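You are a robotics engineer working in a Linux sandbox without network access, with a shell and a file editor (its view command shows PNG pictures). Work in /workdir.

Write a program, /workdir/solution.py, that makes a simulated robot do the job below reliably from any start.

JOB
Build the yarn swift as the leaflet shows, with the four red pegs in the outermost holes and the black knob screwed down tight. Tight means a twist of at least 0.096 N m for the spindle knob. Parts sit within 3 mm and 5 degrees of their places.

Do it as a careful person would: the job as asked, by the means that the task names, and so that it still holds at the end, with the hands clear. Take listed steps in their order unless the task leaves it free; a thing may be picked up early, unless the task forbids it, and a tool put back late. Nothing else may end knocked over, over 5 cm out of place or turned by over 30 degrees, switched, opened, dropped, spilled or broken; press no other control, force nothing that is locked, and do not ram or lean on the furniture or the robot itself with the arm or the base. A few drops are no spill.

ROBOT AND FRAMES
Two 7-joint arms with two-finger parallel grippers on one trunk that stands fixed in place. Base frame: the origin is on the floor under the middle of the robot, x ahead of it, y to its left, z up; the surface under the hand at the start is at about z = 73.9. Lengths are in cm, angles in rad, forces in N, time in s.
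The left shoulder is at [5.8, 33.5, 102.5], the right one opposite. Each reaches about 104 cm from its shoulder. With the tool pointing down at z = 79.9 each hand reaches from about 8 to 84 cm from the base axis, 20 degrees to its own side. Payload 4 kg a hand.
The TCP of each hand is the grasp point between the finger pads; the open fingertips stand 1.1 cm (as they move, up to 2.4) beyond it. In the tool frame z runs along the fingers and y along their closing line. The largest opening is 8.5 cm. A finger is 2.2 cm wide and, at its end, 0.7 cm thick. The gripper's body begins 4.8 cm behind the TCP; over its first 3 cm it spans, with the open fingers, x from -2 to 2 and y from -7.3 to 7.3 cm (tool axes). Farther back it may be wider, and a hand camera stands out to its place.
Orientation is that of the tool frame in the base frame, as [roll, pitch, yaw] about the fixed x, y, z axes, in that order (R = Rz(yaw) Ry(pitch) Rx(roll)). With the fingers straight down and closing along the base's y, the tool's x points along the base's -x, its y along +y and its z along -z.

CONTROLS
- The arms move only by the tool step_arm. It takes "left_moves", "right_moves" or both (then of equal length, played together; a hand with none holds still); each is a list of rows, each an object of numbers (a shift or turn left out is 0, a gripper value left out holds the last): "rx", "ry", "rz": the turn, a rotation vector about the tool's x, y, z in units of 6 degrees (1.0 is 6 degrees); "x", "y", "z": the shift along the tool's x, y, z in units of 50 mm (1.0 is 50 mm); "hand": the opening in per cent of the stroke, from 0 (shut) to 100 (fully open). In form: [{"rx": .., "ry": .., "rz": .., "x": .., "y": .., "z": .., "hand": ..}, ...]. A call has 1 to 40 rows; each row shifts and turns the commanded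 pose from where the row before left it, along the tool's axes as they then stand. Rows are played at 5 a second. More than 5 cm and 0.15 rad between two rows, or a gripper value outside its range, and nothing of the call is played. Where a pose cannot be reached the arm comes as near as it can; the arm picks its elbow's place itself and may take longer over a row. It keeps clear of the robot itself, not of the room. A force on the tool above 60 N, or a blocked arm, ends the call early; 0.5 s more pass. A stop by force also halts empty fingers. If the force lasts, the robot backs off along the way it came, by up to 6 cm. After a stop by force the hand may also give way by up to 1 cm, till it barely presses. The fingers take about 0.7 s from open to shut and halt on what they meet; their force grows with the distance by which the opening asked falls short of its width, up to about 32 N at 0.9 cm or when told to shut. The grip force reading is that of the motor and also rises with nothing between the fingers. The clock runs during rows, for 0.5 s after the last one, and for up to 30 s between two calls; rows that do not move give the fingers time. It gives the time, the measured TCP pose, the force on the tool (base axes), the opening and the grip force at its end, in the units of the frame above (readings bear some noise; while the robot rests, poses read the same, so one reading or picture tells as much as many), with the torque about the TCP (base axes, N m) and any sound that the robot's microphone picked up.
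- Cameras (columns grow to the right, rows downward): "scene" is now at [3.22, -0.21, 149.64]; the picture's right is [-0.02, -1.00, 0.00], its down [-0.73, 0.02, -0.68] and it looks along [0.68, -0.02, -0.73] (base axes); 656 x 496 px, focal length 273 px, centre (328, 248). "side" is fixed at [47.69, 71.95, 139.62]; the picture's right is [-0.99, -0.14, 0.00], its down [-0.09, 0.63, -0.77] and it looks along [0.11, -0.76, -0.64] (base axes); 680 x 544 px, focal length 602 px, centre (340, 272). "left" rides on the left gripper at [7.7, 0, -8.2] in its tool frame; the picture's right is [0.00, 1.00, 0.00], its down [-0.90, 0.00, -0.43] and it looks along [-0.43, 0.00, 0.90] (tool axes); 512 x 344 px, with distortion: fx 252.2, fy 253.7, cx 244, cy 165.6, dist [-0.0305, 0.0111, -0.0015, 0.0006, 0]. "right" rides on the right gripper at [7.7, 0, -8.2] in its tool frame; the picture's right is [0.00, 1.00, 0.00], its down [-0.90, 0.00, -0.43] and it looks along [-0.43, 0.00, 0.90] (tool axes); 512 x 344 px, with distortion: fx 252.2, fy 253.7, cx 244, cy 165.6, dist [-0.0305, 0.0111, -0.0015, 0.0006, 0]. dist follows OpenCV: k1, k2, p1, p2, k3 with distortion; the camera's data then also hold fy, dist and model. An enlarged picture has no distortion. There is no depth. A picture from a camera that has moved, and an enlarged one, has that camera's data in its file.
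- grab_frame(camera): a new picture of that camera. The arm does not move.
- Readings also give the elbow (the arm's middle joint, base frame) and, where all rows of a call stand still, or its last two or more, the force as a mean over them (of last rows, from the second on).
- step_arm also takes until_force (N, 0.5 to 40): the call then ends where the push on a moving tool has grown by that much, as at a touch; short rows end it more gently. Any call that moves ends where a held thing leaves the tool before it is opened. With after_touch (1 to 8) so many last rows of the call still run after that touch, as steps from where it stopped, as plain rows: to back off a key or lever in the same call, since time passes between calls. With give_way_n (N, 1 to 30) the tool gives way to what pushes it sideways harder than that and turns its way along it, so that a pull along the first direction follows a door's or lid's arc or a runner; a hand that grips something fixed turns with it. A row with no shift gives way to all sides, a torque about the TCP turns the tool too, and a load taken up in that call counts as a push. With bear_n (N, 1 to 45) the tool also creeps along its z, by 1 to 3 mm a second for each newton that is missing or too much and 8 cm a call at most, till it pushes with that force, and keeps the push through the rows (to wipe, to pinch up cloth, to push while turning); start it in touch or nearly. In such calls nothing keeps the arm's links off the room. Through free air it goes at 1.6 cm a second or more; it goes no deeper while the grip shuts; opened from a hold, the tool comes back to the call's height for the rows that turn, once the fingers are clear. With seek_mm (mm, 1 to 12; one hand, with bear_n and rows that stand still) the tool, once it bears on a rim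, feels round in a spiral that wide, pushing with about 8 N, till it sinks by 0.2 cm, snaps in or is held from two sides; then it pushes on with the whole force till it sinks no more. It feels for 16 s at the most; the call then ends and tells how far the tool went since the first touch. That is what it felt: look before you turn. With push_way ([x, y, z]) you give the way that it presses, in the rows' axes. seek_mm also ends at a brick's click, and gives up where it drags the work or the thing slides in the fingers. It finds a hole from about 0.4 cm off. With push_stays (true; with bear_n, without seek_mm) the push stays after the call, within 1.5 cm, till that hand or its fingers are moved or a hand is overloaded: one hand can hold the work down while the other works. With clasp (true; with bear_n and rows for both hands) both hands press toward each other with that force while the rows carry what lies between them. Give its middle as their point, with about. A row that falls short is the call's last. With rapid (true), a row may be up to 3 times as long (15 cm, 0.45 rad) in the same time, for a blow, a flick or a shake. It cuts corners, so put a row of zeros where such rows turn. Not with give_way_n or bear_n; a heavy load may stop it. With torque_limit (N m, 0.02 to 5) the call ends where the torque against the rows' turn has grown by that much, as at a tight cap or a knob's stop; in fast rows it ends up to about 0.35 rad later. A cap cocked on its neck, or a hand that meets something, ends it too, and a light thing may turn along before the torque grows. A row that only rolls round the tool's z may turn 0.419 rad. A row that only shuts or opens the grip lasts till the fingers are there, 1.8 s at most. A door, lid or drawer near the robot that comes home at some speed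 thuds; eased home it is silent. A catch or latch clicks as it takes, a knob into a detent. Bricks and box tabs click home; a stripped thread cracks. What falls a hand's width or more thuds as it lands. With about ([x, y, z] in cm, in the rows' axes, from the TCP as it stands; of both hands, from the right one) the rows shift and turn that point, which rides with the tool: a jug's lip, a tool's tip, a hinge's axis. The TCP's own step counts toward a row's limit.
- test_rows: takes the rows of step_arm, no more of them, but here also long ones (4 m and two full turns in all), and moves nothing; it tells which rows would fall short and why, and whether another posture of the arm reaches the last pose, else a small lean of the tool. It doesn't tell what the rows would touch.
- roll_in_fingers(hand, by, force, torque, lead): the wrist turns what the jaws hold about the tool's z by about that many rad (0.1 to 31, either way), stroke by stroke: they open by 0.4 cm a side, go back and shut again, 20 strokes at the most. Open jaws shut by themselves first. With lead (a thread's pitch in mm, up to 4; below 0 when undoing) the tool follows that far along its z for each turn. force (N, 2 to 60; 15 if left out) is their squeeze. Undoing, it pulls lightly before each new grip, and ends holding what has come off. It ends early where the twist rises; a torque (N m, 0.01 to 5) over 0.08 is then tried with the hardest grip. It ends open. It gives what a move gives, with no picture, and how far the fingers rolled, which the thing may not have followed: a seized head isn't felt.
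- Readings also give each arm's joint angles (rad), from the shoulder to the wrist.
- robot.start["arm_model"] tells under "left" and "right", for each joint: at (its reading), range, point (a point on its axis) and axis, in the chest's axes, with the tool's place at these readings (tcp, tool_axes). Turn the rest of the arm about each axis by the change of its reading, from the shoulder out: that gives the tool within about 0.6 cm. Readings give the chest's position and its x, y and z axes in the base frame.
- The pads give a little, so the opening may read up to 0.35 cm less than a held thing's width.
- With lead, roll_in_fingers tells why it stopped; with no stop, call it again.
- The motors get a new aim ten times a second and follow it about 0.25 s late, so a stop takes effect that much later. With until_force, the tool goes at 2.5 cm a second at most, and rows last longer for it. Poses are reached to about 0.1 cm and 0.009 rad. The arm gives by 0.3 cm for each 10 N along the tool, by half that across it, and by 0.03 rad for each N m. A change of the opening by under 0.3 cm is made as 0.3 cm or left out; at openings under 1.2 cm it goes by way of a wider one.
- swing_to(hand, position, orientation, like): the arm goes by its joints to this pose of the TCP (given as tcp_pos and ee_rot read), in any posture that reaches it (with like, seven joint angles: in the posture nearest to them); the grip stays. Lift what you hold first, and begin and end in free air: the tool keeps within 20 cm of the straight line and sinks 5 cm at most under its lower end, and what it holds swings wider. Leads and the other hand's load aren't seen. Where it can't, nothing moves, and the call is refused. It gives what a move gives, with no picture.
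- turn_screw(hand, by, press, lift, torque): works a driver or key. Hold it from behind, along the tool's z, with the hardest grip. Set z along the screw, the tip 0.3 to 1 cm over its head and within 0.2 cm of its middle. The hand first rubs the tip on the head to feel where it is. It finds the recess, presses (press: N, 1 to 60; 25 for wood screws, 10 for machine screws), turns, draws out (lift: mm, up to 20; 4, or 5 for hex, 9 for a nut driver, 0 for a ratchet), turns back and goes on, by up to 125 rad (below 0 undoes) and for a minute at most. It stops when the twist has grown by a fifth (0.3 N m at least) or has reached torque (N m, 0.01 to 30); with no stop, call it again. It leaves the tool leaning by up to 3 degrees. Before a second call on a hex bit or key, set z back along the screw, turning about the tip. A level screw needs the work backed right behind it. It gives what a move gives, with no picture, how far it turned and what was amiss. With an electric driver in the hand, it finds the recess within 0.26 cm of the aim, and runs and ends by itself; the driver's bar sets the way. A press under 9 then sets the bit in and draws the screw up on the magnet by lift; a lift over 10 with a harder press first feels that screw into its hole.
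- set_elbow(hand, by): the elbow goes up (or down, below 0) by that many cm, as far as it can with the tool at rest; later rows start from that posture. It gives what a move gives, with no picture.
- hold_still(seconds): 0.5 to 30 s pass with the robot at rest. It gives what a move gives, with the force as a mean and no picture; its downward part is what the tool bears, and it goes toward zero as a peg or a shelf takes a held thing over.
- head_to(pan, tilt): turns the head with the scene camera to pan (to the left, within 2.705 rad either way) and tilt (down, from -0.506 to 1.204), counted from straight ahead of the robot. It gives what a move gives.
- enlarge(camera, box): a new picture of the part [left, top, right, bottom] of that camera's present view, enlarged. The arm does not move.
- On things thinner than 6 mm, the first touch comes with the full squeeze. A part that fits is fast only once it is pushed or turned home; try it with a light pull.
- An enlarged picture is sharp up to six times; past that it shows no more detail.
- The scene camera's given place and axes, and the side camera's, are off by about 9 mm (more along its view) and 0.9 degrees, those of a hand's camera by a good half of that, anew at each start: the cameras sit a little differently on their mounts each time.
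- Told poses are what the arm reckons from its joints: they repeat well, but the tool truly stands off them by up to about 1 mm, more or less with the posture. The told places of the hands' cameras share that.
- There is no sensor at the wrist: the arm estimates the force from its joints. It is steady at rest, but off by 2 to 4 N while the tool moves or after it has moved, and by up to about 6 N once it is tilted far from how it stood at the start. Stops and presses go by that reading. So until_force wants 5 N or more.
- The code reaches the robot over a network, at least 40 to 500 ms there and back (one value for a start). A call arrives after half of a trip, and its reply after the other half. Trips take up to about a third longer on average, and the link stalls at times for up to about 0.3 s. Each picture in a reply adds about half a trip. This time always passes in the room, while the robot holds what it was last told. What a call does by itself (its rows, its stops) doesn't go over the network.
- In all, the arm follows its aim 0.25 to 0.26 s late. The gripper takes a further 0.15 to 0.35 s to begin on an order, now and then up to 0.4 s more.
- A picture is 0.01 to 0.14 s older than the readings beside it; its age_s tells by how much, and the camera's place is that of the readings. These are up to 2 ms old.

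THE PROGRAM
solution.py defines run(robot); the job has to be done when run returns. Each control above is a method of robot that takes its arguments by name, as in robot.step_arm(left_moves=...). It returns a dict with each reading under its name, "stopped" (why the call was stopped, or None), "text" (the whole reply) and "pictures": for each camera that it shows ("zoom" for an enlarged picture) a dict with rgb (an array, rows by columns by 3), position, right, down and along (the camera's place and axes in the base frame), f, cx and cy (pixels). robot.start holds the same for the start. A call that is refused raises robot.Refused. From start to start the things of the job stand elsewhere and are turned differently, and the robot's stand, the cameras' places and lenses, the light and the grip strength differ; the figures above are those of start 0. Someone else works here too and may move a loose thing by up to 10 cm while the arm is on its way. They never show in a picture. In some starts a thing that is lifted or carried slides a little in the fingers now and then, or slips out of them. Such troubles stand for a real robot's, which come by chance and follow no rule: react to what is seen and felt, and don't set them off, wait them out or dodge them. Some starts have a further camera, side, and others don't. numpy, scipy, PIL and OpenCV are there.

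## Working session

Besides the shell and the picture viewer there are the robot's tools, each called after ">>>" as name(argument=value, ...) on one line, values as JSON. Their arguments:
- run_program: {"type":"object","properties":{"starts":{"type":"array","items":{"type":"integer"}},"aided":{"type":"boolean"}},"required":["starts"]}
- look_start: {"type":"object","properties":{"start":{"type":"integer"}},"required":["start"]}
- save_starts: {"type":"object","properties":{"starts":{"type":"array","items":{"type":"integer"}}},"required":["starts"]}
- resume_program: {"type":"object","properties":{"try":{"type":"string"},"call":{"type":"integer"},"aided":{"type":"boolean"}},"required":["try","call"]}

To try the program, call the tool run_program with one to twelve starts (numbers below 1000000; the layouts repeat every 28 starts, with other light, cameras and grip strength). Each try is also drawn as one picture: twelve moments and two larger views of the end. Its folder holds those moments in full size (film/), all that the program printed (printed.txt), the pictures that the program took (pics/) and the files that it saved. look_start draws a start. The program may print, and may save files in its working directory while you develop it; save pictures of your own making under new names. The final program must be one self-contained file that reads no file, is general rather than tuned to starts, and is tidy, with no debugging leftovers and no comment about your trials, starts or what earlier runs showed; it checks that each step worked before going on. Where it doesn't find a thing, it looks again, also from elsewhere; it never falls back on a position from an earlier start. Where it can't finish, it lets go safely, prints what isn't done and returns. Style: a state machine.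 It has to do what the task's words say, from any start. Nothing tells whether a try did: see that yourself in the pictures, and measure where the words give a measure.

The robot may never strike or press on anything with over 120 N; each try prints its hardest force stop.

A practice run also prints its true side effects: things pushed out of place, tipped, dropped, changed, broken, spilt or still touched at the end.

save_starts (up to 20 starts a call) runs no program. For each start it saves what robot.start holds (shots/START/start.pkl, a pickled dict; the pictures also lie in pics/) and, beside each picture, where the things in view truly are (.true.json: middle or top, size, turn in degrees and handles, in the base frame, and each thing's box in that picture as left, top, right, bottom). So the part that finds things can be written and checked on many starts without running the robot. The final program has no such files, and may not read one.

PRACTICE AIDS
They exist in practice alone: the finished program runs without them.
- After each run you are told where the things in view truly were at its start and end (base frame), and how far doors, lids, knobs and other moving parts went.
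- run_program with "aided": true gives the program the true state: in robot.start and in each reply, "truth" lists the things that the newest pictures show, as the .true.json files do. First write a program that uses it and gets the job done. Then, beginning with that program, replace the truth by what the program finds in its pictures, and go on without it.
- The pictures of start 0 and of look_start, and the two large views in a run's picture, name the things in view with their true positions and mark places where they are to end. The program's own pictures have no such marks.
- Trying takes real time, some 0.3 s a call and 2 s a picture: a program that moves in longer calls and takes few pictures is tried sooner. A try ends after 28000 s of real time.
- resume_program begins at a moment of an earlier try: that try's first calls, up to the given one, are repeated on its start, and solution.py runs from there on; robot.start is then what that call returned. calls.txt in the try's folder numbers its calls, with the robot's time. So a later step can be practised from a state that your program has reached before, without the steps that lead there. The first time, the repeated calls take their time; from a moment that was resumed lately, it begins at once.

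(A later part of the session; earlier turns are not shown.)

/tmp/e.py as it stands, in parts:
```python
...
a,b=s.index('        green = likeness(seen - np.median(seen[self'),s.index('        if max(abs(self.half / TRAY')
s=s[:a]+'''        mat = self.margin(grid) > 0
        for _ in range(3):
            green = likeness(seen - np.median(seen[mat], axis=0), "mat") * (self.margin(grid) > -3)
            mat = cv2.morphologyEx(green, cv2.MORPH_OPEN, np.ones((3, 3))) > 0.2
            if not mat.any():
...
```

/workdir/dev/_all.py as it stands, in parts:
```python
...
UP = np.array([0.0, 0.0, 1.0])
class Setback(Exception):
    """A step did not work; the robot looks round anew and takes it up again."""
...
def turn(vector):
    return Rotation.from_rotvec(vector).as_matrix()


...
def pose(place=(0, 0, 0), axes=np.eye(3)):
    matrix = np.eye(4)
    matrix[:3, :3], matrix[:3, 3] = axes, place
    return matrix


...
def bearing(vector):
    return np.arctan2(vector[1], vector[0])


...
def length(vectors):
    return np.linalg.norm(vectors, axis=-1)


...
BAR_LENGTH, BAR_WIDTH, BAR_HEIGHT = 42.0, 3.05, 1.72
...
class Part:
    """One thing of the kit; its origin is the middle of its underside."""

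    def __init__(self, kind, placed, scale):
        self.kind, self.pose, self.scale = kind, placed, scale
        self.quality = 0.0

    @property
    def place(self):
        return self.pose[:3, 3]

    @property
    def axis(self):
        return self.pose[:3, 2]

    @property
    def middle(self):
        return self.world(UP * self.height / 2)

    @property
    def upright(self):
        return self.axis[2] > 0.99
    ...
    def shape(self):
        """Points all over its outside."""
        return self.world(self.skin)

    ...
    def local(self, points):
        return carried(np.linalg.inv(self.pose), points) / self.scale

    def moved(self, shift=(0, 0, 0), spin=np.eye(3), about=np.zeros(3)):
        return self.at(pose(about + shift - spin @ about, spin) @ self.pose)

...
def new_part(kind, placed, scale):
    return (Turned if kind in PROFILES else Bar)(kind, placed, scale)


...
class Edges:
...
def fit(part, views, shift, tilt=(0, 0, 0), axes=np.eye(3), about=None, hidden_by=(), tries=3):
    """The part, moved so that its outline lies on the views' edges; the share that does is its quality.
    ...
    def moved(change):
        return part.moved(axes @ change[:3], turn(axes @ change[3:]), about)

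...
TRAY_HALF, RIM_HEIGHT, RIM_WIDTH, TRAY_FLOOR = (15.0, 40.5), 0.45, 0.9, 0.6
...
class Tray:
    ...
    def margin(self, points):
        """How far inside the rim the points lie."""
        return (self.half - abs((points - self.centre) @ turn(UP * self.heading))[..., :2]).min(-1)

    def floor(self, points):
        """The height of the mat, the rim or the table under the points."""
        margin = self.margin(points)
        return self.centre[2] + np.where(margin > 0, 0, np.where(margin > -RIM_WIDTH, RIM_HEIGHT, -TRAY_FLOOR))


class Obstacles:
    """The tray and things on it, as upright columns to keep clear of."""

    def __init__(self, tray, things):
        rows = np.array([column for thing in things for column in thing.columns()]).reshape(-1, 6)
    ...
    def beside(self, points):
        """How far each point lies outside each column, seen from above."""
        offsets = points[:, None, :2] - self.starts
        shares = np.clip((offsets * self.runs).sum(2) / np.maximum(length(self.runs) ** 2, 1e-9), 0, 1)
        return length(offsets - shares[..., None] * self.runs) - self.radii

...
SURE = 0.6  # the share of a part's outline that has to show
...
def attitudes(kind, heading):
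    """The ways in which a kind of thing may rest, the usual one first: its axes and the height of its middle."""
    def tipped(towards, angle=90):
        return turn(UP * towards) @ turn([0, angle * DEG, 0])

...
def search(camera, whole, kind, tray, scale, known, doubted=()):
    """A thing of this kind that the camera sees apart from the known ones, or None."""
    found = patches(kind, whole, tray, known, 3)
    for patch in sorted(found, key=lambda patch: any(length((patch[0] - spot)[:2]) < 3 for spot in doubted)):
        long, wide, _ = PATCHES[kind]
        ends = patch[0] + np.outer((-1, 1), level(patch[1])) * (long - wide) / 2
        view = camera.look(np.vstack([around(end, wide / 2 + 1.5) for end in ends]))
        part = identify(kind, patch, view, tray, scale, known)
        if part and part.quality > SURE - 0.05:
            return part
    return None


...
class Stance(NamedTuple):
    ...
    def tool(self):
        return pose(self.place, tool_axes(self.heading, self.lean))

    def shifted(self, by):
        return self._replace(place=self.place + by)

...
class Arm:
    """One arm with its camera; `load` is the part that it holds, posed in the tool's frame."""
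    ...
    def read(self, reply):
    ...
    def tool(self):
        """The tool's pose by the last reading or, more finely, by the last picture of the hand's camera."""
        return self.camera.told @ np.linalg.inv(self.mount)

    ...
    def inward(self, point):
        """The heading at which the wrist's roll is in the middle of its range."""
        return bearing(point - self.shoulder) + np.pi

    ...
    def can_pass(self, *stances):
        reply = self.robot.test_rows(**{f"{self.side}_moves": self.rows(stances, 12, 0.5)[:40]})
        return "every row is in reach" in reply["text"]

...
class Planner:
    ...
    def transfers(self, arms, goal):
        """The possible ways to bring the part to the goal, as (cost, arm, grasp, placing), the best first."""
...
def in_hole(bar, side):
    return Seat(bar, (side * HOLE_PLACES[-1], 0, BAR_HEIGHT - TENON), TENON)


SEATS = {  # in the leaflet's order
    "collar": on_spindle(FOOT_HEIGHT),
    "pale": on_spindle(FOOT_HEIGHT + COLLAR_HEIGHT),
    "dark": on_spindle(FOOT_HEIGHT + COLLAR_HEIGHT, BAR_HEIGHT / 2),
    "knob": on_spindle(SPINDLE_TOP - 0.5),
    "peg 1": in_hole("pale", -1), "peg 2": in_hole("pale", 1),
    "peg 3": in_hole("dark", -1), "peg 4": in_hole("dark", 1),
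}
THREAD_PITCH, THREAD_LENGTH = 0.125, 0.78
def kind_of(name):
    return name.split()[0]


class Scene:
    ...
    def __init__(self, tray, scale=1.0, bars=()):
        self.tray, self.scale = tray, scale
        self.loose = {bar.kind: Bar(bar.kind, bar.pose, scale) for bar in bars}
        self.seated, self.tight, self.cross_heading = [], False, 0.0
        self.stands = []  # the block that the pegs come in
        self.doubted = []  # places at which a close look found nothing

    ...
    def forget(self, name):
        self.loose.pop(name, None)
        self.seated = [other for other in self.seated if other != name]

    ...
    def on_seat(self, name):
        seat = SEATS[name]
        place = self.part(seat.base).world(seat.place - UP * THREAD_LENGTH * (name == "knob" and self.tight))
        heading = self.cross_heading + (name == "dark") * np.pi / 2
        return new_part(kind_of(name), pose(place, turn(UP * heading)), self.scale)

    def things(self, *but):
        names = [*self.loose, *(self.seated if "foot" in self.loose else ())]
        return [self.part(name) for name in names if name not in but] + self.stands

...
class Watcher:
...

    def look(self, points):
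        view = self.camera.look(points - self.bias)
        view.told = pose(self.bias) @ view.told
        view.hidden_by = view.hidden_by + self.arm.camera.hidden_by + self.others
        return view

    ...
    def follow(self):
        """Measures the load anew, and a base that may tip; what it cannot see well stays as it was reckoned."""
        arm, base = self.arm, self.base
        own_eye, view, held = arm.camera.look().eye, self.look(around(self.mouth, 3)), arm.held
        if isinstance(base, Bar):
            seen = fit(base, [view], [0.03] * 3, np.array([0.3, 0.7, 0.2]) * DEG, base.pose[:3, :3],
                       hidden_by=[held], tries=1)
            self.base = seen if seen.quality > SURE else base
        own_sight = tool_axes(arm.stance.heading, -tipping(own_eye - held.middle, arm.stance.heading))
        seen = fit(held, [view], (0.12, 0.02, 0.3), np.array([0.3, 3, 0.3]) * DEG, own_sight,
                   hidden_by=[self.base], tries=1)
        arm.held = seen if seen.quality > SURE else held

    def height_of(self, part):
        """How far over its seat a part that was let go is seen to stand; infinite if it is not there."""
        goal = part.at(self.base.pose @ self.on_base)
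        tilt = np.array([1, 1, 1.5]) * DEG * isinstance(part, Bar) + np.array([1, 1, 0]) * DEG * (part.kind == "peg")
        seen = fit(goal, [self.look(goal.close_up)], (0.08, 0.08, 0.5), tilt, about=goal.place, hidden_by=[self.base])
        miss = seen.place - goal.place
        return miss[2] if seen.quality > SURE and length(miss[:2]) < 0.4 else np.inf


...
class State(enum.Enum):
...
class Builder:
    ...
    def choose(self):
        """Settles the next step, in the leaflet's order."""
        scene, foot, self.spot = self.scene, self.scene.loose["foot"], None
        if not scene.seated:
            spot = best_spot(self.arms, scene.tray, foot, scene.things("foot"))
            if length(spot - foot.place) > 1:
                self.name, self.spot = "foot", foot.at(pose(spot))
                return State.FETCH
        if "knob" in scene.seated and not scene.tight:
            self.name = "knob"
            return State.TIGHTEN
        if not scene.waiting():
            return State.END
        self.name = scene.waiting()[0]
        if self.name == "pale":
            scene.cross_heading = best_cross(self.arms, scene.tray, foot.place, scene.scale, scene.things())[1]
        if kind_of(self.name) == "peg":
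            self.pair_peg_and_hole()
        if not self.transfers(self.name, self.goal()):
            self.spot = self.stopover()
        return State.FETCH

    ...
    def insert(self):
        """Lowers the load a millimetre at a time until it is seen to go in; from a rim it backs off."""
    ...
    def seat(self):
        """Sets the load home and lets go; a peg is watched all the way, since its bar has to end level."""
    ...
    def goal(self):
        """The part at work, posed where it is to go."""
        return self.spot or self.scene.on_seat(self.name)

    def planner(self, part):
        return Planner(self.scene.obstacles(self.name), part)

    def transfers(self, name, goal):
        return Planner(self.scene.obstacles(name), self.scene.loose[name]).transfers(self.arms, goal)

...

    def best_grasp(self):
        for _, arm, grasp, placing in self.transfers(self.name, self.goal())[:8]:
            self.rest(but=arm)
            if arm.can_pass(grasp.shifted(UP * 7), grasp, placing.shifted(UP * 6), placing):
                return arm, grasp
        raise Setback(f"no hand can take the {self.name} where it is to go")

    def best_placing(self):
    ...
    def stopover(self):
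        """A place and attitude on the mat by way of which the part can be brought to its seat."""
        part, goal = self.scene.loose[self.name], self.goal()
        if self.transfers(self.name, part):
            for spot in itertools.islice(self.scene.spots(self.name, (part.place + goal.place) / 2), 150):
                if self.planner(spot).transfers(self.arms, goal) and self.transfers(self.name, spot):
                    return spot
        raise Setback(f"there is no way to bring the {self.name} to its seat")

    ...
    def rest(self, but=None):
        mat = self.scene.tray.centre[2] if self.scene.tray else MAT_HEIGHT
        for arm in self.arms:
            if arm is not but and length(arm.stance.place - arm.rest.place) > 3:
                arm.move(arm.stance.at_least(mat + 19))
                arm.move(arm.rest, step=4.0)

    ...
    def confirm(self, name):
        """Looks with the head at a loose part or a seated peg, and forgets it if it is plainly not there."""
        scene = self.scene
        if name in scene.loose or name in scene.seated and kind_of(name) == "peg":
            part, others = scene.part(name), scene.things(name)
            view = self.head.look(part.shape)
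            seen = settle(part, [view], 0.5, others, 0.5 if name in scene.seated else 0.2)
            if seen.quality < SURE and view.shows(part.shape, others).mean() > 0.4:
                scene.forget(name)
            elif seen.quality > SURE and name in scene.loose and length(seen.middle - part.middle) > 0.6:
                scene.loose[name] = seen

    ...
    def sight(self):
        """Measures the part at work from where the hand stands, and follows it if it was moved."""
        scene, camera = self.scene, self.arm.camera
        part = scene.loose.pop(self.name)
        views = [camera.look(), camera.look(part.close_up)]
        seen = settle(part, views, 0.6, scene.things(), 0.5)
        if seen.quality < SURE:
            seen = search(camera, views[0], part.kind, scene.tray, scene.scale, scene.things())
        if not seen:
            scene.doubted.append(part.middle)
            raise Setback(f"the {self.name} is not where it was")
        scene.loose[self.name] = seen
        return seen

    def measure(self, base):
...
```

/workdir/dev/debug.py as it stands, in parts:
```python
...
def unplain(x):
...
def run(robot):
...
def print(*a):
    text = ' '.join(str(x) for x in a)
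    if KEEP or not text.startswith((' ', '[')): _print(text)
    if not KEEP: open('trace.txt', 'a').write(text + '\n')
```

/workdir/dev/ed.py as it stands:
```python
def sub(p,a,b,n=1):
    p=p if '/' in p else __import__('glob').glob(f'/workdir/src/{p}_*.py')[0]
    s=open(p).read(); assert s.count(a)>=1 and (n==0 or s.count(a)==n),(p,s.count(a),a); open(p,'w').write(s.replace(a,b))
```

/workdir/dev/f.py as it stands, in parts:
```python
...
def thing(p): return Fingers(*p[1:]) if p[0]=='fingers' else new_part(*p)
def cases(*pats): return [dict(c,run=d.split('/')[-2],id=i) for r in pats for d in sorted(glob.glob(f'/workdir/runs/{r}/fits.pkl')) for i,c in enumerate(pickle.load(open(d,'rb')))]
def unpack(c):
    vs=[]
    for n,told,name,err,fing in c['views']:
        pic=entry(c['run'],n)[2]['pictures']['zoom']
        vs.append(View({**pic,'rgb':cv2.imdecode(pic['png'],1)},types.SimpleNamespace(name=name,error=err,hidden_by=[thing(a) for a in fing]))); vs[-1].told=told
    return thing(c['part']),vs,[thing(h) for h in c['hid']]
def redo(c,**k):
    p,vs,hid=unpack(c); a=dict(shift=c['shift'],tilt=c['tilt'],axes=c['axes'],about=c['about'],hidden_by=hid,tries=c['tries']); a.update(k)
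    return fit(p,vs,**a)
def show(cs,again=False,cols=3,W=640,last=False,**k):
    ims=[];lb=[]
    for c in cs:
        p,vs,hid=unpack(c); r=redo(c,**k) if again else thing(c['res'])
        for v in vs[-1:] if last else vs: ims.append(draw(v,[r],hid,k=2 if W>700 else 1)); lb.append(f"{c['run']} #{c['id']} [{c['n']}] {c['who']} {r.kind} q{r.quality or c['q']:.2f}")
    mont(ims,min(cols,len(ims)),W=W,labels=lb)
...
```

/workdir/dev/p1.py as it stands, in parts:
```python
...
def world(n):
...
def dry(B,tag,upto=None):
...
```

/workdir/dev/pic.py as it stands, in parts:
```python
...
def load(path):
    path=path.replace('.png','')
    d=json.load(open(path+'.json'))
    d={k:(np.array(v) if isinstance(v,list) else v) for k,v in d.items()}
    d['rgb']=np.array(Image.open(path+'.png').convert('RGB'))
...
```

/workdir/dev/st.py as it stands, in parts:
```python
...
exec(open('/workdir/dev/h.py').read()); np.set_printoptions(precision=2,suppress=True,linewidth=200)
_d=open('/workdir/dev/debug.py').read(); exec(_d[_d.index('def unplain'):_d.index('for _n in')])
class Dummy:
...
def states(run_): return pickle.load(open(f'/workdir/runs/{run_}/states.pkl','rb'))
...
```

View /workdir/dev/m.png

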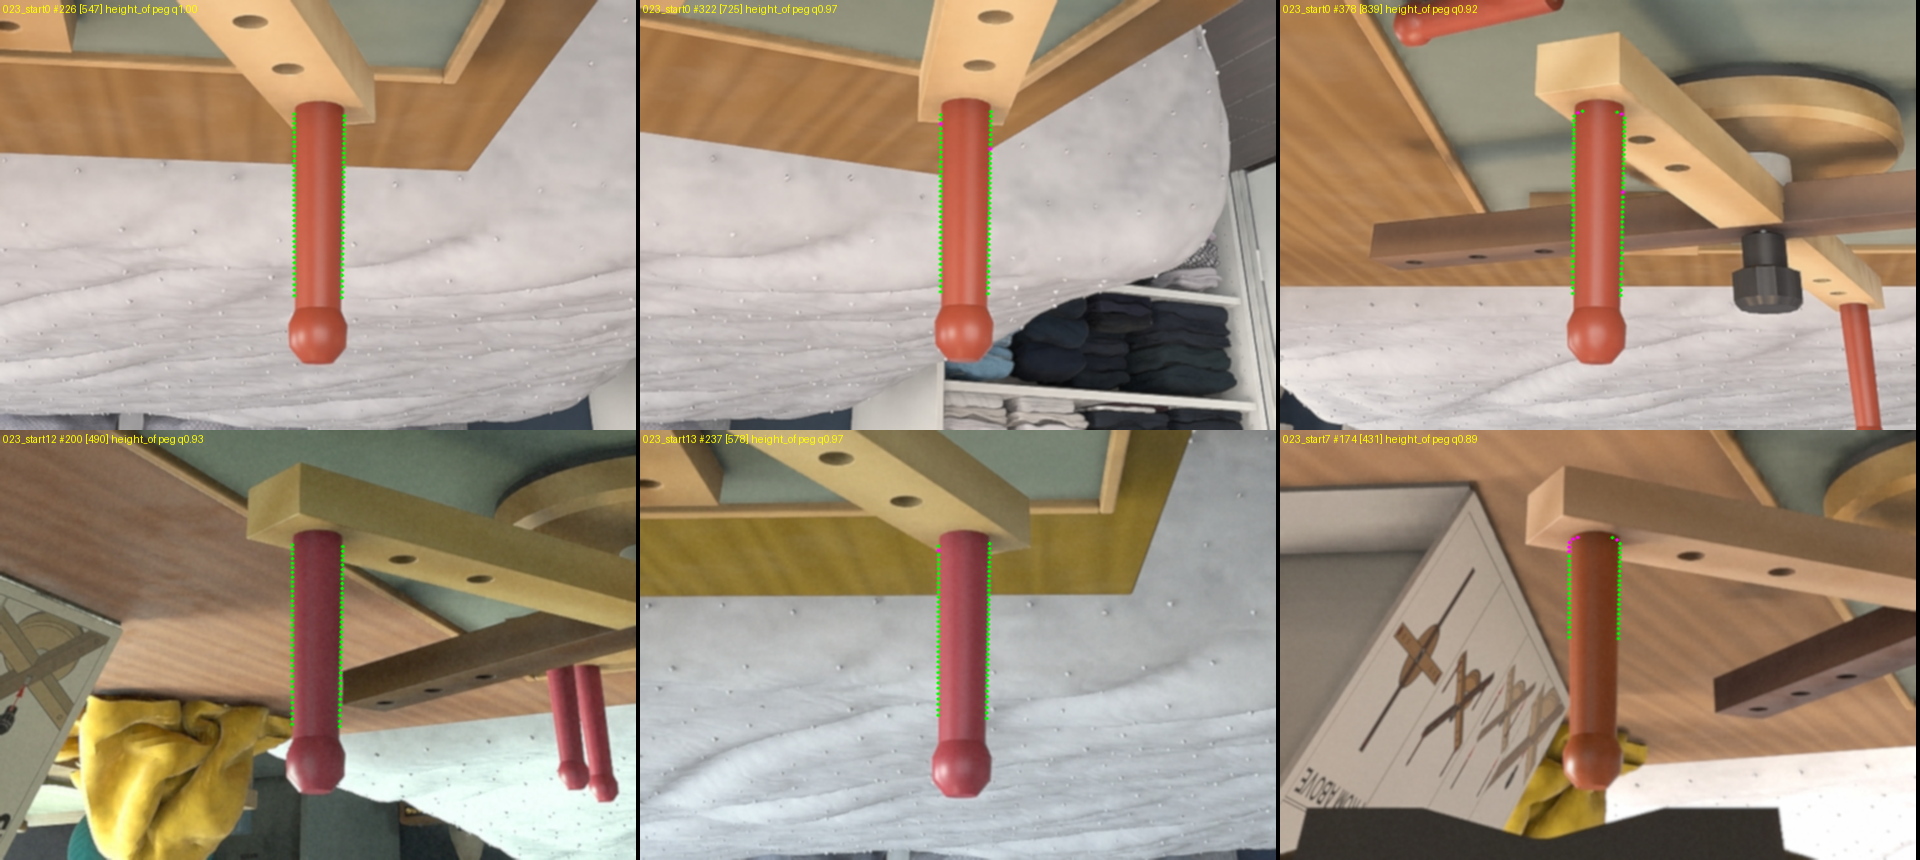

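```bash
cd /workdir && cp -r src dev/src_023
cat > dev/mc.py <<'EOF'
"""mc.py KIND N: share of dropped parts for which there is a plan"""
exec(open('/workdir/dev/p1.py').read().split("if __name__")[0]); np.set_printoptions(precision=1,suppress=True)
import collections
def wrist(arm,st):
    R=st.tool[:3,:3];v=st.place-31*R[:,2]-arm.shoulder;d=length(v);u=v/d;up=UP-u*u[2];up/=length(up)
    a=(42.1**2-31.45**2+d*d)/2/d;h=np.sqrt(max(0,42.1**2-a*a));ft=((d-a)*u-h*up)/31.45@R
    return d,np.arccos(np.clip(ft[2],-1,1)),np.arctan2(ft[1],ft[0])
def ok(arm,st):
    d,q6,q7=wrist(arm,st); r=st.heading-arm.inward(st.place)
    return d<73 and q6<2.0 and (abs(r)<1.2 or abs(q7)<2.85 and np.sign(q7)==np.sign(r))
CALLS=[0]
def cp(arm,*sts): CALLS[0]+=1; return all(ok(arm,s) for s in sts)
Arm.can_pass=cp
def drop(B,rng):
    S=B.scene;p=S.loose[B.name];g=B.goal()
    low=Obstacles(S.tray,[t for t in S.things(B.name,*S.seated)])
    while True:
        at=p.place+rng.random()*(g.place-p.place)+rng.normal(size=3)*(6 if p.kind=='peg' else 4)
        A=attitudes(p.kind,0); axes,h=A[1] if p.kind=='peg' else A[rng.choice([0,0,1,-1])]
        at[2]=min(S.tray.floor(at),S.tray.centre[2]); axes=turn(UP*rng.random()*7)@axes
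        q=p.at(pose(at+(UP*h-axes[:,2]*p.height/2)*S.scale,axes)); m=S.tray.margin(q.shape)
        if low.beside(q.shape).min()>0 and (m.min()>0 or m.max()<-RIM_WIDTH and rng.random()<0.5) and m.min()>-12: return q
if sys.argv[0].endswith('mc.py'):
  kind=sys.argv[1]; rng=np.random.default_rng(1); T=collections.Counter()
  for it in range(int(sys.argv[2])):
    n=it%20; B=world(n); S=B.scene; dry(B,None,kind)
    if kind=='peg':
        for k in range(rng.integers(4)): S.forget(B.name); S.seated.append(B.name); B.choose()
    S.loose[B.name]=q=drop(B,rng); out=[]; t0=time.time(); CALLS[0]=0
    try:
        for _ in range(10):
            st=B.choose()
            if st is State.END or not B.name.startswith(kind) or st is State.TIGHTEN: break
            if st.name=='PUSH': out.append('turn' if B.after.cross_heading!=S.cross_heading else 'push'); B.scene=S=B.after; continue
            if B.spot: S.loose[B.name]=B.spot; out.append('stop')
            else: S.forget(B.name); S.seated.append(B.name)
        else: out.append('LOOP')
    except Setback as x: out.append('FAIL'+('' if B.transfers(B.name,S.loose[B.name]) else ' nograsp'))
    T[' '.join(out)]+=1
    if 'v' in sys.argv or out and out[-1][0] in 'FL':
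        d=q.middle-S.loose['foot'].place
        print(it,n,out,'at',q.middle[:2],'hub',(d@turn(UP*S.cross_heading))[:2],'axis',(q.axis@turn(UP*S.cross_heading)),'margin %.1f'%S.tray.margin(q.shape).min(),'%.1fs'%(time.time()-t0),CALLS,flush=True)
  print(T)
EOF
python3 - <<'EOF'
import sys; sys.path.insert(0,'/workdir/dev')
from ed import sub
sub('i','''        if not self.transfers(self.name, self.goal()):
            self.spot = self.stopover()''','''        if not self.way(scene.loose[self.name], self.goal()):
            self.spot = self.stopover()''')
sub('i','''    def best_grasp(self):
        for _, arm, grasp, placing in self.transfers(self.name, self.goal())[:8]:
            self.rest(but=arm)
            if arm.can_pass(grasp.shifted(UP * 7), grasp, placing.shifted(UP * 6), placing):
                return arm, grasp
        raise Setback(f"no hand can take the {self.name} where it is to go")
''','''    def way(self, part, goal):
        """The best arm and grasp by which the part can be brought to the goal, or None."""
        for _, arm, grasp, placing in self.planner(part).transfers(self.arms, goal)[:8]:
            if arm.can_pass(grasp.shifted(UP * 7), grasp, placing.shifted(UP * 6), placing):
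                return arm, grasp
        return None

    def best_grasp(self):
        way = self.way(self.scene.loose[self.name], self.goal())
        if not way:
            raise Setback(f"no hand can take the {self.name} where it is to go")
        self.rest(but=way[0])
        return way
''')
sub('i','if self.planner(spot).transfers(self.arms, goal) and self.transfers(self.name, spot):','if self.transfers(self.name, spot) and self.way(spot, goal) and self.way(part, spot):')
EOF
cat > /tmp/a.py <<'EOF'
exec(open('/workdir/dev/mc.py').read())
_d=open('/workdir/dev/debug.py').read(); exec(_d[_d.index('def unplain'):_d.index('for _n in')])
S=[s for s in pickle.load(open('/workdir/runs/023_start12/states.pkl','rb')) if s[0] in(841,981) and s[1]=='fetch']
for s in S:
    B=world(0); d=unplain(s[2]); B.scene,B.name,B.spot=d['scene'],d['name'],d['spot']
    for c,a,g,p in B.transfers(B.name,B.goal()): print(s[0],c,a.side,np.degrees(g.heading-a.inward(g.place)),np.degrees(g.lean),wrist(a,g),wrist(a,p),ok(a,g),ok(a,p))
EOF
python3 /tmp/a.py; time python3 dev/mc.py peg 60
```

```text
841 12.553462533697253 left -105.76125699019671 35.0 (np.float64(57.10212936321775), np.float64(0.9600221683396716), np.float64(-1.0230770705730001)) (np.float64(51.686804127034414), np.float64(0.3212497570208857), np.float64(-3.1081454121302206)) True True
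841 13.885960867517621 left 75.10674368619499 -55.0 (np.float64(58.41753140455346), np.float64(1.205011943947338), np.float64(2.422676946080325)) (np.float64(68.92903277656472), np.float64(1.075934000648748), np.float64(1.7980287814613494)) True True
981 11.96121998708673 left -53.874341098918045 -55.0 (np.float64(54.11526529254286), np.float64(0.9396023774587531), np.float64(-2.4623412529039292)) (np.float64(69.06147574945795), np.float64(1.9196059556221583), np.float64(0.014599457981801067)) True True
0 0 ['FAIL nograsp'] at [55.8 20.8] hub [10.8  0.9] axis [0.6 0.8 0. ] margin 2.8 2.0s [2]
1 1 ['FAIL nograsp'] at [73.2 -6. ] hub [  6.8 -12.3] axis [ 0.3 -1.   0. ] margin 0.8 0.8s [1]
2 2 ['FAIL nograsp'] at [60.1 18. ] hub [ 5.7 16.5] axis [-0.1  1.   0. ] margin 4.4 0.1s [0]
5 5 ['FAIL nograsp'] at [63.5 18.2] hub [ 8.  -9.3] axis [-0.8 -0.6  0. ] margin 8.7 0.1s [0]
6 6 ['FAIL nograsp'] at [53.  23.9] hub [10.   0.6] axis [-0.6 -0.8  0. ] margin 9.5 0.1s [0]
7 7 ['FAIL nograsp'] at [56.6 10.3] hub [15.  -0.5] axis [-0.8  0.6  0. ] margin 9.3 2.0s [2]
8 8 ['FAIL nograsp'] at [53.   9.7] hub [14.9 -1.9] axis [0.7 0.7 0. ] margin 8.1 2.3s [2]
9 9 ['FAIL nograsp'] at [75.5 19.5] hub [-10.8  -3.9] axis [-0.1  1.   0. ] margin 3.8 2.4s [3]
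12 12 ['FAIL nograsp'] at [77.8 35.2] hub [  0.3 -13.6] axis [-0.2 -1.   0. ] margin 0.8 0.4s [1]
16 16 ['FAIL nograsp'] at [59.9 43.8] hub [ 16.8 -18.7] axis [-0.5 -0.8  0. ] margin 1.5 0.8s [1]
19 19 ['FAIL nograsp'] at [71.4 30.5] hub [  1.2 -12.9] axis [1.  0.3 0. ] margin 2.8 0.7s [1]
20 0 ['FAIL nograsp'] at [54.7 22.7] hub [13.1  1.1] axis [ 1.  -0.1  0. ] margin 3.3 2.1s [2]
21 1 ['FAIL nograsp'] at [71.1 11.4] hub [9.3 5.1] axis [ 0.7 -0.7  0. ] margin 4.3 2.4s [3]
22 2 ['FAIL nograsp'] at [70.3 -3.1] hub [10.1 -6.5] axis [-1.   0.1  0. ] margin 0.7 2.7s [2]
24 4 ['FAIL nograsp'] at [53.4 15.5] hub [14.3 -4.7] axis [0.5 0.9 0. ] margin 6.3 2.5s [2]
25 5 ['FAIL nograsp'] at [72.4 15. ] hub [  1.4 -15.9] axis [ 1.  -0.1  0. ] margin 1.4 0.7s [1]
26 6 ['FAIL nograsp'] at [52.2 33.6] hub [17.3 -5.7] axis [1.  0.1 0. ] margin 10.1 3.3s [3]
27 7 ['FAIL nograsp'] at [83.4 14.7] hub [  3.2 -24.9] axis [ 0. -1.  0.] margin -10.0 0.5s [1]
30 10 ['FAIL nograsp'] at [73.3  2.1] hub [-10.1  -5.7] axis [ 0.8 -0.6  0. ] margin 4.8 2.5s [3]
32 12 ['FAIL nograsp'] at [76.3 39.1] hub [  4.2 -15. ] axis [-0.7 -0.7  0. ] margin 1.6 0.4s [1]
33 13 ['FAIL nograsp'] at [75.4 37.1] hub [ -3.  -11.6] axis [ 0.8 -0.5  0. ] margin 4.6 0.1s [0]
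40 0 ['FAIL nograsp'] at [71.5 20.6] hub [  4.  -13.3] axis [ 0. -1.  0.] margin 3.2 0.6s [1]
41 1 ['FAIL nograsp'] at [59.9 17.3] hub [-0.1 13.7] axis [ 0.6 -0.8  0. ] margin 5.7 0.1s [0]
42 2 ['FAIL nograsp'] at [57.9 19.6] hub [ 3.9 18.7] axis [-0.9  0.3  0. ] margin 6.2 0.1s [0]
43 3 ['FAIL nograsp'] at [ 40.4 -12.2] hub [ 1.5 24.8] axis [ 0.8 -0.6  0. ] margin 0.4 0.0s [0]
44 4 ['FAIL nograsp'] at [36.9 -6.3] hub [ 1.5 19.4] axis [-1.  -0.3  0. ] margin -7.9 0.2s [0]
45 5 ['FAIL nograsp'] at [79.7 12. ] hub [ -4.4 -21.3] axis [-1.   0.1  0. ] margin -6.2 0.7s [1]
48 8 ['FAIL nograsp'] at [56.8 19.2] hub [ 19.8 -10.9] axis [-1.  -0.1  0. ] margin 9.4 0.8s [1]
49 9 ['FAIL nograsp'] at [77.  16.5] hub [-14.2  -3.4] axis [ 0.7 -0.7  0. ] margin 4.3 2.3s [3]
50 10 ['FAIL nograsp'] at [57.2 26.9] hub [19.1 -1.5] axis [-0.3 -1.   0. ] margin 0.9 1.6s [2]
51 11 ['FAIL nograsp'] at [59.8 22.8] hub [ 18.6 -13.7] axis [0.9 0.3 0. ] margin 7.0 0.1s [0]
52 12 ['FAIL nograsp'] at [57.4 44.5] hub [20.4 -4. ] axis [-1.  -0.2  0. ] margin 2.7 0.1s [0]
57 17 ['FAIL nograsp'] at [84.2 41.9] hub [  0.9 -26. ] axis [ 0.7 -0.7  0. ] margin -11.5 0.6s [1]
58 18 ['FAIL nograsp'] at [77.3 38.3] hub [  6.9 -21.4] axis [ 0.7 -0.7  0. ] margin -3.0 0.5s [1]
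Counter({'FAIL nograsp': 34, 'stop': 15, '': 11})
real	7m44.843s
user	7m43.751s
sys	0m0.214s
```

```bash
cd /workdir && python3 - <<'EOF'
import sys; sys.path.insert(0,'/workdir/dev')
from ed import sub
# --- never under the ground
sub('e','''        return self.centre[2] + np.where(margin > 0, 0, np.where(margin > -RIM_WIDTH, RIM_HEIGHT, -TRAY_FLOOR))
''','''        return self.centre[2] + np.where(margin > 0, 0, np.where(margin > -RIM_WIDTH, RIM_HEIGHT, -TRAY_FLOOR))

    def surfaced(self, part, eye):
        """A part that was fitted too deep, brought up onto the mat or the table along the line of sight."""
        sunk = self.centre[2] - TRAY_FLOOR * (self.margin(part.shape).min() < -RIM_WIDTH) - part.shape[:, 2].min()
        return part.moved((eye - part.middle) * max(sunk, 0) / (eye - part.middle)[2])
''')
sub('e','''        if part and part.quality > SURE - 0.05:
            return part''','''        if part and part.quality > SURE - 0.05:
            return tray.surfaced(part, view.eye)''')
sub('i','''            elif seen.quality > SURE and name in scene.loose and length(seen.middle - part.middle) > 0.6:
                scene.loose[name] = seen''','''            elif seen.quality > SURE and name in scene.loose and length(seen.middle - part.middle) > 0.6:
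                scene.loose[name] = scene.tray.surfaced(seen, view.eye)''')
sub('i','''        scene.loose[self.name] = seen
        return seen
''','''        scene.loose[self.name] = scene.tray.surfaced(seen, views[0].eye)
        return scene.loose[self.name]
''')
# --- dark first, tipped dark bar
sub('h','''    "peg 1": in_hole("pale", -1), "peg 2": in_hole("pale", 1),
    "peg 3": in_hole("dark", -1), "peg 4": in_hole("dark", 1),''','''    "peg 1": in_hole("dark", -1), "peg 2": in_hole("dark", 1),
    "peg 3": in_hole("pale", -1), "peg 4": in_hole("pale", 1),''')
sub('h','''        self.seated, self.tight, self.cross_heading = [], False, 0.0
''','''        self.seated, self.tight, self.cross_heading = [], False, 0.0
        self.dark_tip = 0.0  # a single peg may weigh its end of the dark arm down
''')
sub('h','''        seat = SEATS[name]
        place = self.part(seat.base).world(seat.place - UP * THREAD_LENGTH * (name == "knob" and self.tight))
        heading = self.cross_heading + (name == "dark") * np.pi / 2
        return new_part(kind_of(name), pose(place, turn(UP * heading)), self.scale)
''','''        seat, axes = SEATS[name], turn(UP * self.cross_heading)
        base = self.part(seat.base)
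        place = base.world(seat.place - UP * THREAD_LENGTH * (name == "knob" and self.tight))
        if name == "dark":
            axes = axes @ turn(UP * np.pi / 2) @ turn([0, self.dark_tip, 0])
        return new_part(kind_of(name), pose(place, base.pose[:3, :3] if isinstance(base, Bar) else axes), self.scale)

    def goal(self, name):
        """A part as it is to be held on its seat: level, even if that is tipped."""
        part = self.on_seat(name)
        return part.at(pose(part.place, turn(UP * bearing(part.pose[:3, 0]))))

    def after(self, turned=0.0, **moved):
        """The scene as it will be once the cross is turned or loose parts are moved."""
        twin = copy.copy(self)
        twin.cross_heading, twin.loose = self.cross_heading + turned, {**self.loose, **moved}
        return twin
''')
sub('h','''    def look(self, points):
        view = self.camera.look(points - self.bias)''','''    @property
    def screen(self):
        """The base as something that hides the load's lower end, but not a shoulder that rests on it."""
        return self.base.moved(-0.35 * UP)

    def look(self, points):
        view = self.camera.look(points - self.bias)''')
sub('h','''                   hidden_by=[self.base], tries=1)''','''                   hidden_by=[self.screen], tries=1)''')
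sub('h','''        seen = fit(goal, [self.look(goal.close_up)], (0.08, 0.08, 0.5), tilt, about=goal.place, hidden_by=[self.base])''',
'''        seen = fit(goal, [self.look(goal.close_up)], (0.08, 0.08, 0.5), tilt, about=goal.place, hidden_by=[self.screen])''')
EOF
cat > /tmp/a.py <<'EOF'
exec(open('/workdir/dev/f.py').read())
def re(c,dz):
    p,vs,hid=unpack(c); return redo(c,hidden_by=[h.moved(-dz*UP) for h in hid])
A=cases('023_*')
for c in [c for c in A if c['who']=='height_of']:
    p=thing(c['part']); print(c['run'],c['id'],p.kind,f"q{c['q']:.2f}",(thing(c['res']).place-p.place)[2].round(2),[(round(r.quality,2),float((r.place-p.place)[2].round(2))) for r in (re(c,0.35),re(c,0.5))])
for c in [c for c in A if c['who']=='follow' and c['part'][0]=='peg' and c['run'] in('023_start17','023_start7')][::1]:
    if c['id']>235: continue
    p=thing(c['res']); b=thing(c['hid'][0]); print(c['run'],c['id'],'in %.2f'%(BAR_HEIGHT-b.local(p.place)[2]),f"q{c['q']:.2f}",[(round(r.quality,2),(r.place-p.place).round(2)) for r in (re(c,0.35),)])
EOF
python3 /tmp/a.py
```

```text
023_start0 60 collar q0.98 0.03 [(0.96, 0.02), (0.96, 0.02)]
023_start0 82 pale q0.92 -0.02 [(0.92, -0.02), (0.92, -0.02)]
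023_start0 104 dark q0.94 -0.05 [(0.94, -0.05), (0.94, -0.05)]
023_start0 126 knob q0.87 -0.03 [(0.87, -0.03), (0.87, -0.03)]
023_start0 135 knob q0.92 -0.76 [(0.92, -0.76), (0.92, -0.76)]
023_start0 179 peg q0.94 0.07 [(0.93, 0.02), (0.92, 0.02)]
023_start0 226 peg q1.00 -0.23 [(0.97, -0.24), (0.95, -0.18)]
023_start0 271 peg q0.96 0.08 [(0.95, 0.06), (0.93, 0.06)]
023_start0 322 peg q0.97 -0.27 [(0.95, -0.01), (0.94, -0.01)]
023_start0 378 peg q0.92 0.34 [(0.92, 0.01), (0.91, 0.01)]
023_start12 80 collar q0.96 -0.0 [(0.97, -0.0), (0.97, -0.0)]
023_start12 103 pale q1.00 0.01 [(1.0, 0.01), (1.0, 0.01)]
023_start12 125 dark q0.96 -0.03 [(0.96, -0.03), (0.96, -0.03)]
023_start12 148 knob q0.91 -0.17 [(0.91, -0.17), (0.91, -0.17)]
023_start12 157 knob q0.90 -0.79 [(0.9, -0.79), (0.9, -0.79)]
023_start12 200 peg q0.93 -0.17 [(0.92, -0.02), (0.92, -0.02)]
023_start12 247 peg q0.21 -0.05 [(0.28, 0.87), (0.26, -0.03)]
023_start12 322 peg q0.97 0.0 [(0.96, -0.0), (0.95, -0.0)]
023_start12 367 peg q0.89 0.08 [(0.88, -0.01), (0.87, -0.01)]
023_start12 423 peg q0.92 0.07 [(0.9, 0.07), (0.88, 0.07)]
023_start13 73 collar q0.98 0.01 [(0.97, 0.01), (0.97, 0.01)]
023_start13 96 pale q0.96 0.03 [(0.96, 0.03), (0.96, 0.03)]
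023_start13 119 dark q0.94 -0.09 [(0.94, -0.09), (0.94, -0.09)]
023_start13 142 knob q0.92 -0.2 [(0.92, -0.2), (0.92, -0.2)]
023_start13 151 knob q0.92 -0.8 [(0.92, -0.8), (0.92, -0.8)]
023_start13 192 peg q0.91 0.08 [(0.91, 0.01), (0.91, 0.01)]
023_start13 237 peg q0.97 -0.11 [(0.97, 0.01), (0.97, 0.01)]
023_start13 284 peg q0.95 0.05 [(0.94, 0.05), (0.93, 0.05)]
023_start13 341 peg q1.00 0.04 [(1.0, 0.03), (1.0, 0.03)]
023_start17 61 collar q0.98 -0.0 [(0.98, -0.0), (0.98, -0.0)]
023_start17 84 pale q0.93 -0.05 [(0.93, -0.05), (0.93, -0.05)]
023_start17 107 dark q0.96 -0.05 [(0.96, -0.05), (0.96, -0.05)]
023_start17 128 knob q0.92 -0.11 [(0.92, -0.11), (0.92, -0.11)]
023_start17 137 knob q0.93 -0.74 [(0.93, -0.74), (0.93, -0.74)]
023_start17 179 peg q0.93 0.06 [(0.91, -0.01), (0.9, -0.01)]
023_start17 224 peg q0.93 -0.02 [(0.93, 0.0), (0.92, 0.0)]
023_start17 273 peg q0.72 0.03 [(0.74, 0.03), (0.72, 0.03)]
023_start17 332 peg q0.94 0.07 [(0.94, 0.04), (0.92, 0.04)]
023_start7 53 collar q0.97 -0.01 [(0.93, -0.0), (0.93, -0.0)]
023_start7 76 pale q0.99 -0.02 [(0.99, -0.02), (0.99, -0.02)]
023_start7 99 dark q1.00 -0.03 [(1.0, -0.03), (1.0, -0.03)]
023_start7 122 knob q0.94 -0.03 [(0.94, -0.03), (0.94, -0.03)]
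023_start7 131 knob q0.92 -0.77 [(0.92, -0.77), (0.92, -0.77)]
023_start7 174 peg q0.89 0.15 [(0.94, 0.0), (0.92, 0.0)]
023_start7 244 peg q0.94 -0.18 [(0.96, 0.01), (0.94, 0.01)]
023_start7 295 peg q0.98 -0.44 [(0.94, -0.01), (0.93, -0.01)]
023_start17 149 in -1.16 q0.93 [(0.93, array([0., 0., 0.]))]
023_start17 151 in -0.41 q0.97 [(0.97, array([0., 0., 0.]))]
023_start17 153 in -0.29 q0.91 [(0.91, array([0., 0., 0.]))]
023_start17 155 in -0.19 q0.84 [(0.84, array([0., 0., 0.]))]
023_start17 157 in -0.09 q0.95 [(0.85, array([0.  , 0.  , 0.02]))]
023_start17 159 in 0.01 q0.96 [(0.86, array([ 0., -0., -0.]))]
023_start17 161 in 0.12 q0.99 [(0.93, array([0.  , 0.  , 0.01]))]
023_start17 163 in 0.22 q1.00 [(0.89, array([-0.,  0.,  0.]))]
023_start17 165 in 0.35 q0.97 [(0.89, array([-0.,  0.,  0.]))]
023_start17 167 in 0.59 q0.97 [(0.92, array([-0.,  0.,  0.]))]
023_start17 169 in 0.79 q0.97 [(0.92, array([-0.,  0.,  0.]))]
023_start17 171 in 0.98 q0.97 [(0.91, array([-0.,  0., -0.]))]
023_start17 173 in 1.04 q1.00 [(0.9, array([ 0.01, -0.  , -0.07]))]
023_start17 175 in 1.12 q0.99 [(0.95, array([ 0.01, -0.  , -0.1 ]))]
023_start17 177 in 1.09 q1.00 [(0.98, array([ 0.01, -0.  , -0.14]))]
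023_start17 192 in -1.26 q0.89 [(0.89, array([0., 0., 0.]))]
023_start17 194 in -0.40 q0.94 [(0.94, array([0., 0., 0.]))]
023_start17 196 in -0.40 q0.94 [(0.94, array([0., 0., 0.]))]
023_start17 198 in -0.30 q0.92 [(0.92, array([0., 0., 0.]))]
023_start17 200 in -0.24 q0.83 [(0.83, array([-0., -0.,  0.]))]
023_start17 202 in -0.08 q0.90 [(0.82, array([-0.  ,  0.  ,  0.03]))]
023_start17 204 in 0.02 q0.99 [(0.86, array([ 0.  , -0.  , -0.01]))]
023_start17 206 in 0.10 q0.95 [(0.92, array([0.  , 0.  , 0.01]))]
023_start17 208 in 0.24 q0.99 [(0.83, array([0.01, 0.  , 0.  ]))]
023_start17 210 in 0.33 q0.98 [(0.87, array([ 0.01,  0.  , -0.  ]))]
023_start17 212 in 0.56 q0.94 [(0.74, array([-0., -0.,  0.]))]
023_start17 214 in 0.74 q0.84 [(0.73, array([ 0.01,  0.  , -0.  ]))]
023_start17 216 in 0.92 q0.00 [(0.75, array([ 0.  ,  0.  , -0.01]))]
023_start17 218 in 1.06 q0.00 [(0.83, array([ 0.03,  0.01, -0.17]))]
023_start17 220 in 1.15 q0.00 [(0.88, array([ 0.  ,  0.  , -0.01]))]
023_start17 222 in 1.18 q0.00 [(0.97, array([ 0.02,  0.01, -0.02]))]
023_start7 144 in -1.18 q0.98 [(0.98, array([0., 0., 0.]))]
023_start7 146 in -0.32 q0.92 [(0.92, array([0., 0., 0.]))]
023_start7 148 in -0.21 q0.86 [(0.86, array([0., 0., 0.]))]
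023_start7 150 in -0.11 q0.97 [(0.87, array([-0., -0., -0.]))]
023_start7 152 in -0.01 q0.97 [(0.86, array([-0.  , -0.  , -0.02]))]
023_start7 154 in -0.00 q0.97 [(0.84, array([-0.  , -0.  , -0.01]))]
023_start7 156 in 0.11 q0.97 [(0.93, array([0.  , 0.  , 0.01]))]
023_start7 158 in 0.22 q1.00 [(0.9, array([-0.,  0.,  0.]))]
023_start7 160 in 0.32 q0.94 [(0.87, array([-0.,  0.,  0.]))]
023_start7 162 in 0.58 q1.00 [(0.85, array([-0.,  0.,  0.]))]
023_start7 164 in 0.78 q1.00 [(0.95, array([-0.,  0., -0.]))]
023_start7 166 in 0.99 q0.83 [(0.86, array([ 0.01, -0.01, -0.22]))]
023_start7 168 in 1.09 q0.93 [(0.84, array([ 0.01, -0.01, -0.16]))]
023_start7 170 in 1.21 q0.00 [(0.89, array([ 0.01, -0.01, -0.01]))]
023_start7 172 in 1.25 q0.00 [(0.88, array([ 0.01, -0.  ,  0.  ]))]
023_start7 187 in -1.33 q0.95 [(0.95, array([0., 0., 0.]))]
023_start7 189 in -0.35 q0.99 [(0.99, array([0., 0., 0.]))]
023_start7 191 in -0.34 q0.99 [(0.99, array([0., 0., 0.]))]
023_start7 193 in -0.24 q0.92 [(0.92, array([0., 0., 0.]))]
023_start7 195 in -0.19 q0.77 [(0.8, array([-0.,  0., -0.]))]
023_start7 197 in -0.04 q0.94 [(0.82, array([-0., -0., -0.]))]
023_start7 199 in 0.05 q1.00 [(0.93, array([-0., -0., -0.]))]
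023_start7 201 in 0.09 q1.00 [(0.89, array([-0.  ,  0.  ,  0.01]))]
023_start7 203 in -0.03 q0.97 [(0.85, array([-0.  , -0.  , -0.01]))]
023_start7 205 in -0.24 q0.95 [(0.95, array([0., 0., 0.]))]
023_start7 207 in -0.44 q0.98 [(0.98, array([0., 0., 0.]))]
023_start7 212 in -1.40 q0.97 [(0.97, array([0., 0., 0.]))]
023_start7 214 in -0.36 q0.99 [(0.99, array([0., 0., 0.]))]
023_start7 216 in -0.37 q0.99 [(0.99, array([0., 0., 0.]))]
023_start7 218 in -0.36 q0.99 [(0.99, array([0., 0., 0.]))]
023_start7 220 in -0.26 q0.92 [(0.92, array([0., 0., 0.]))]
023_start7 222 in -0.16 q0.83 [(0.83, array([ 0., -0., -0.]))]
023_start7 224 in -0.06 q0.97 [(0.84, array([-0.,  0., -0.]))]
023_start7 226 in 0.04 q1.00 [(0.92, array([-0., -0., -0.]))]
023_start7 228 in 0.14 q1.00 [(0.82, array([0.  , 0.  , 0.01]))]
023_start7 230 in 0.25 q1.00 [(0.81, array([ 0.,  0., -0.]))]
023_start7 232 in 0.38 q0.99 [(0.88, array([ 0.,  0., -0.]))]
023_start7 234 in 0.60 q0.93 [(0.85, array([ 0.02,  0.  , -0.  ]))]
```

```bash
cd /workdir && cat > /tmp/a.py <<'EOF'
exec(open('/workdir/dev/f.py').read())
A=cases('023_start7');B=cases('023_start17')
cs=[A[166],A[168],A[172],B[173],B[177],B[218]]
for c in cs:
    k,p,s=c['hid'][0]; p=p.copy(); p[2,3]-=0.35; c['hid']=[(k,p,s)]
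show(cs)
for c in cs: r=redo(c,tries=0); print(r.quality,r.place-thing(c['res']).place,r.place-thing(c['part']).place)
EOF
python3 /tmp/a.py
```

```text
0.8028975033437641 [-0.01  0.   -0.  ] [-0.02  0.01 -0.02]
0.8428722208712015 [ 0.01 -0.01 -0.16] [ 0.03 -0.02 -0.13]
0.8765538957295751 [ 0.01 -0.    0.  ] [ 0.01 -0.    0.  ]
0.8951689376396409 [ 0.01 -0.   -0.07] [-0.02  0.   -0.04]
0.9476549644291734 [ 0.01 -0.   -0.14] [ 0.  -0.  -0.1]
0.6922364513995706 [ 0.    0.   -0.01] [ 0.    0.   -0.01]
```

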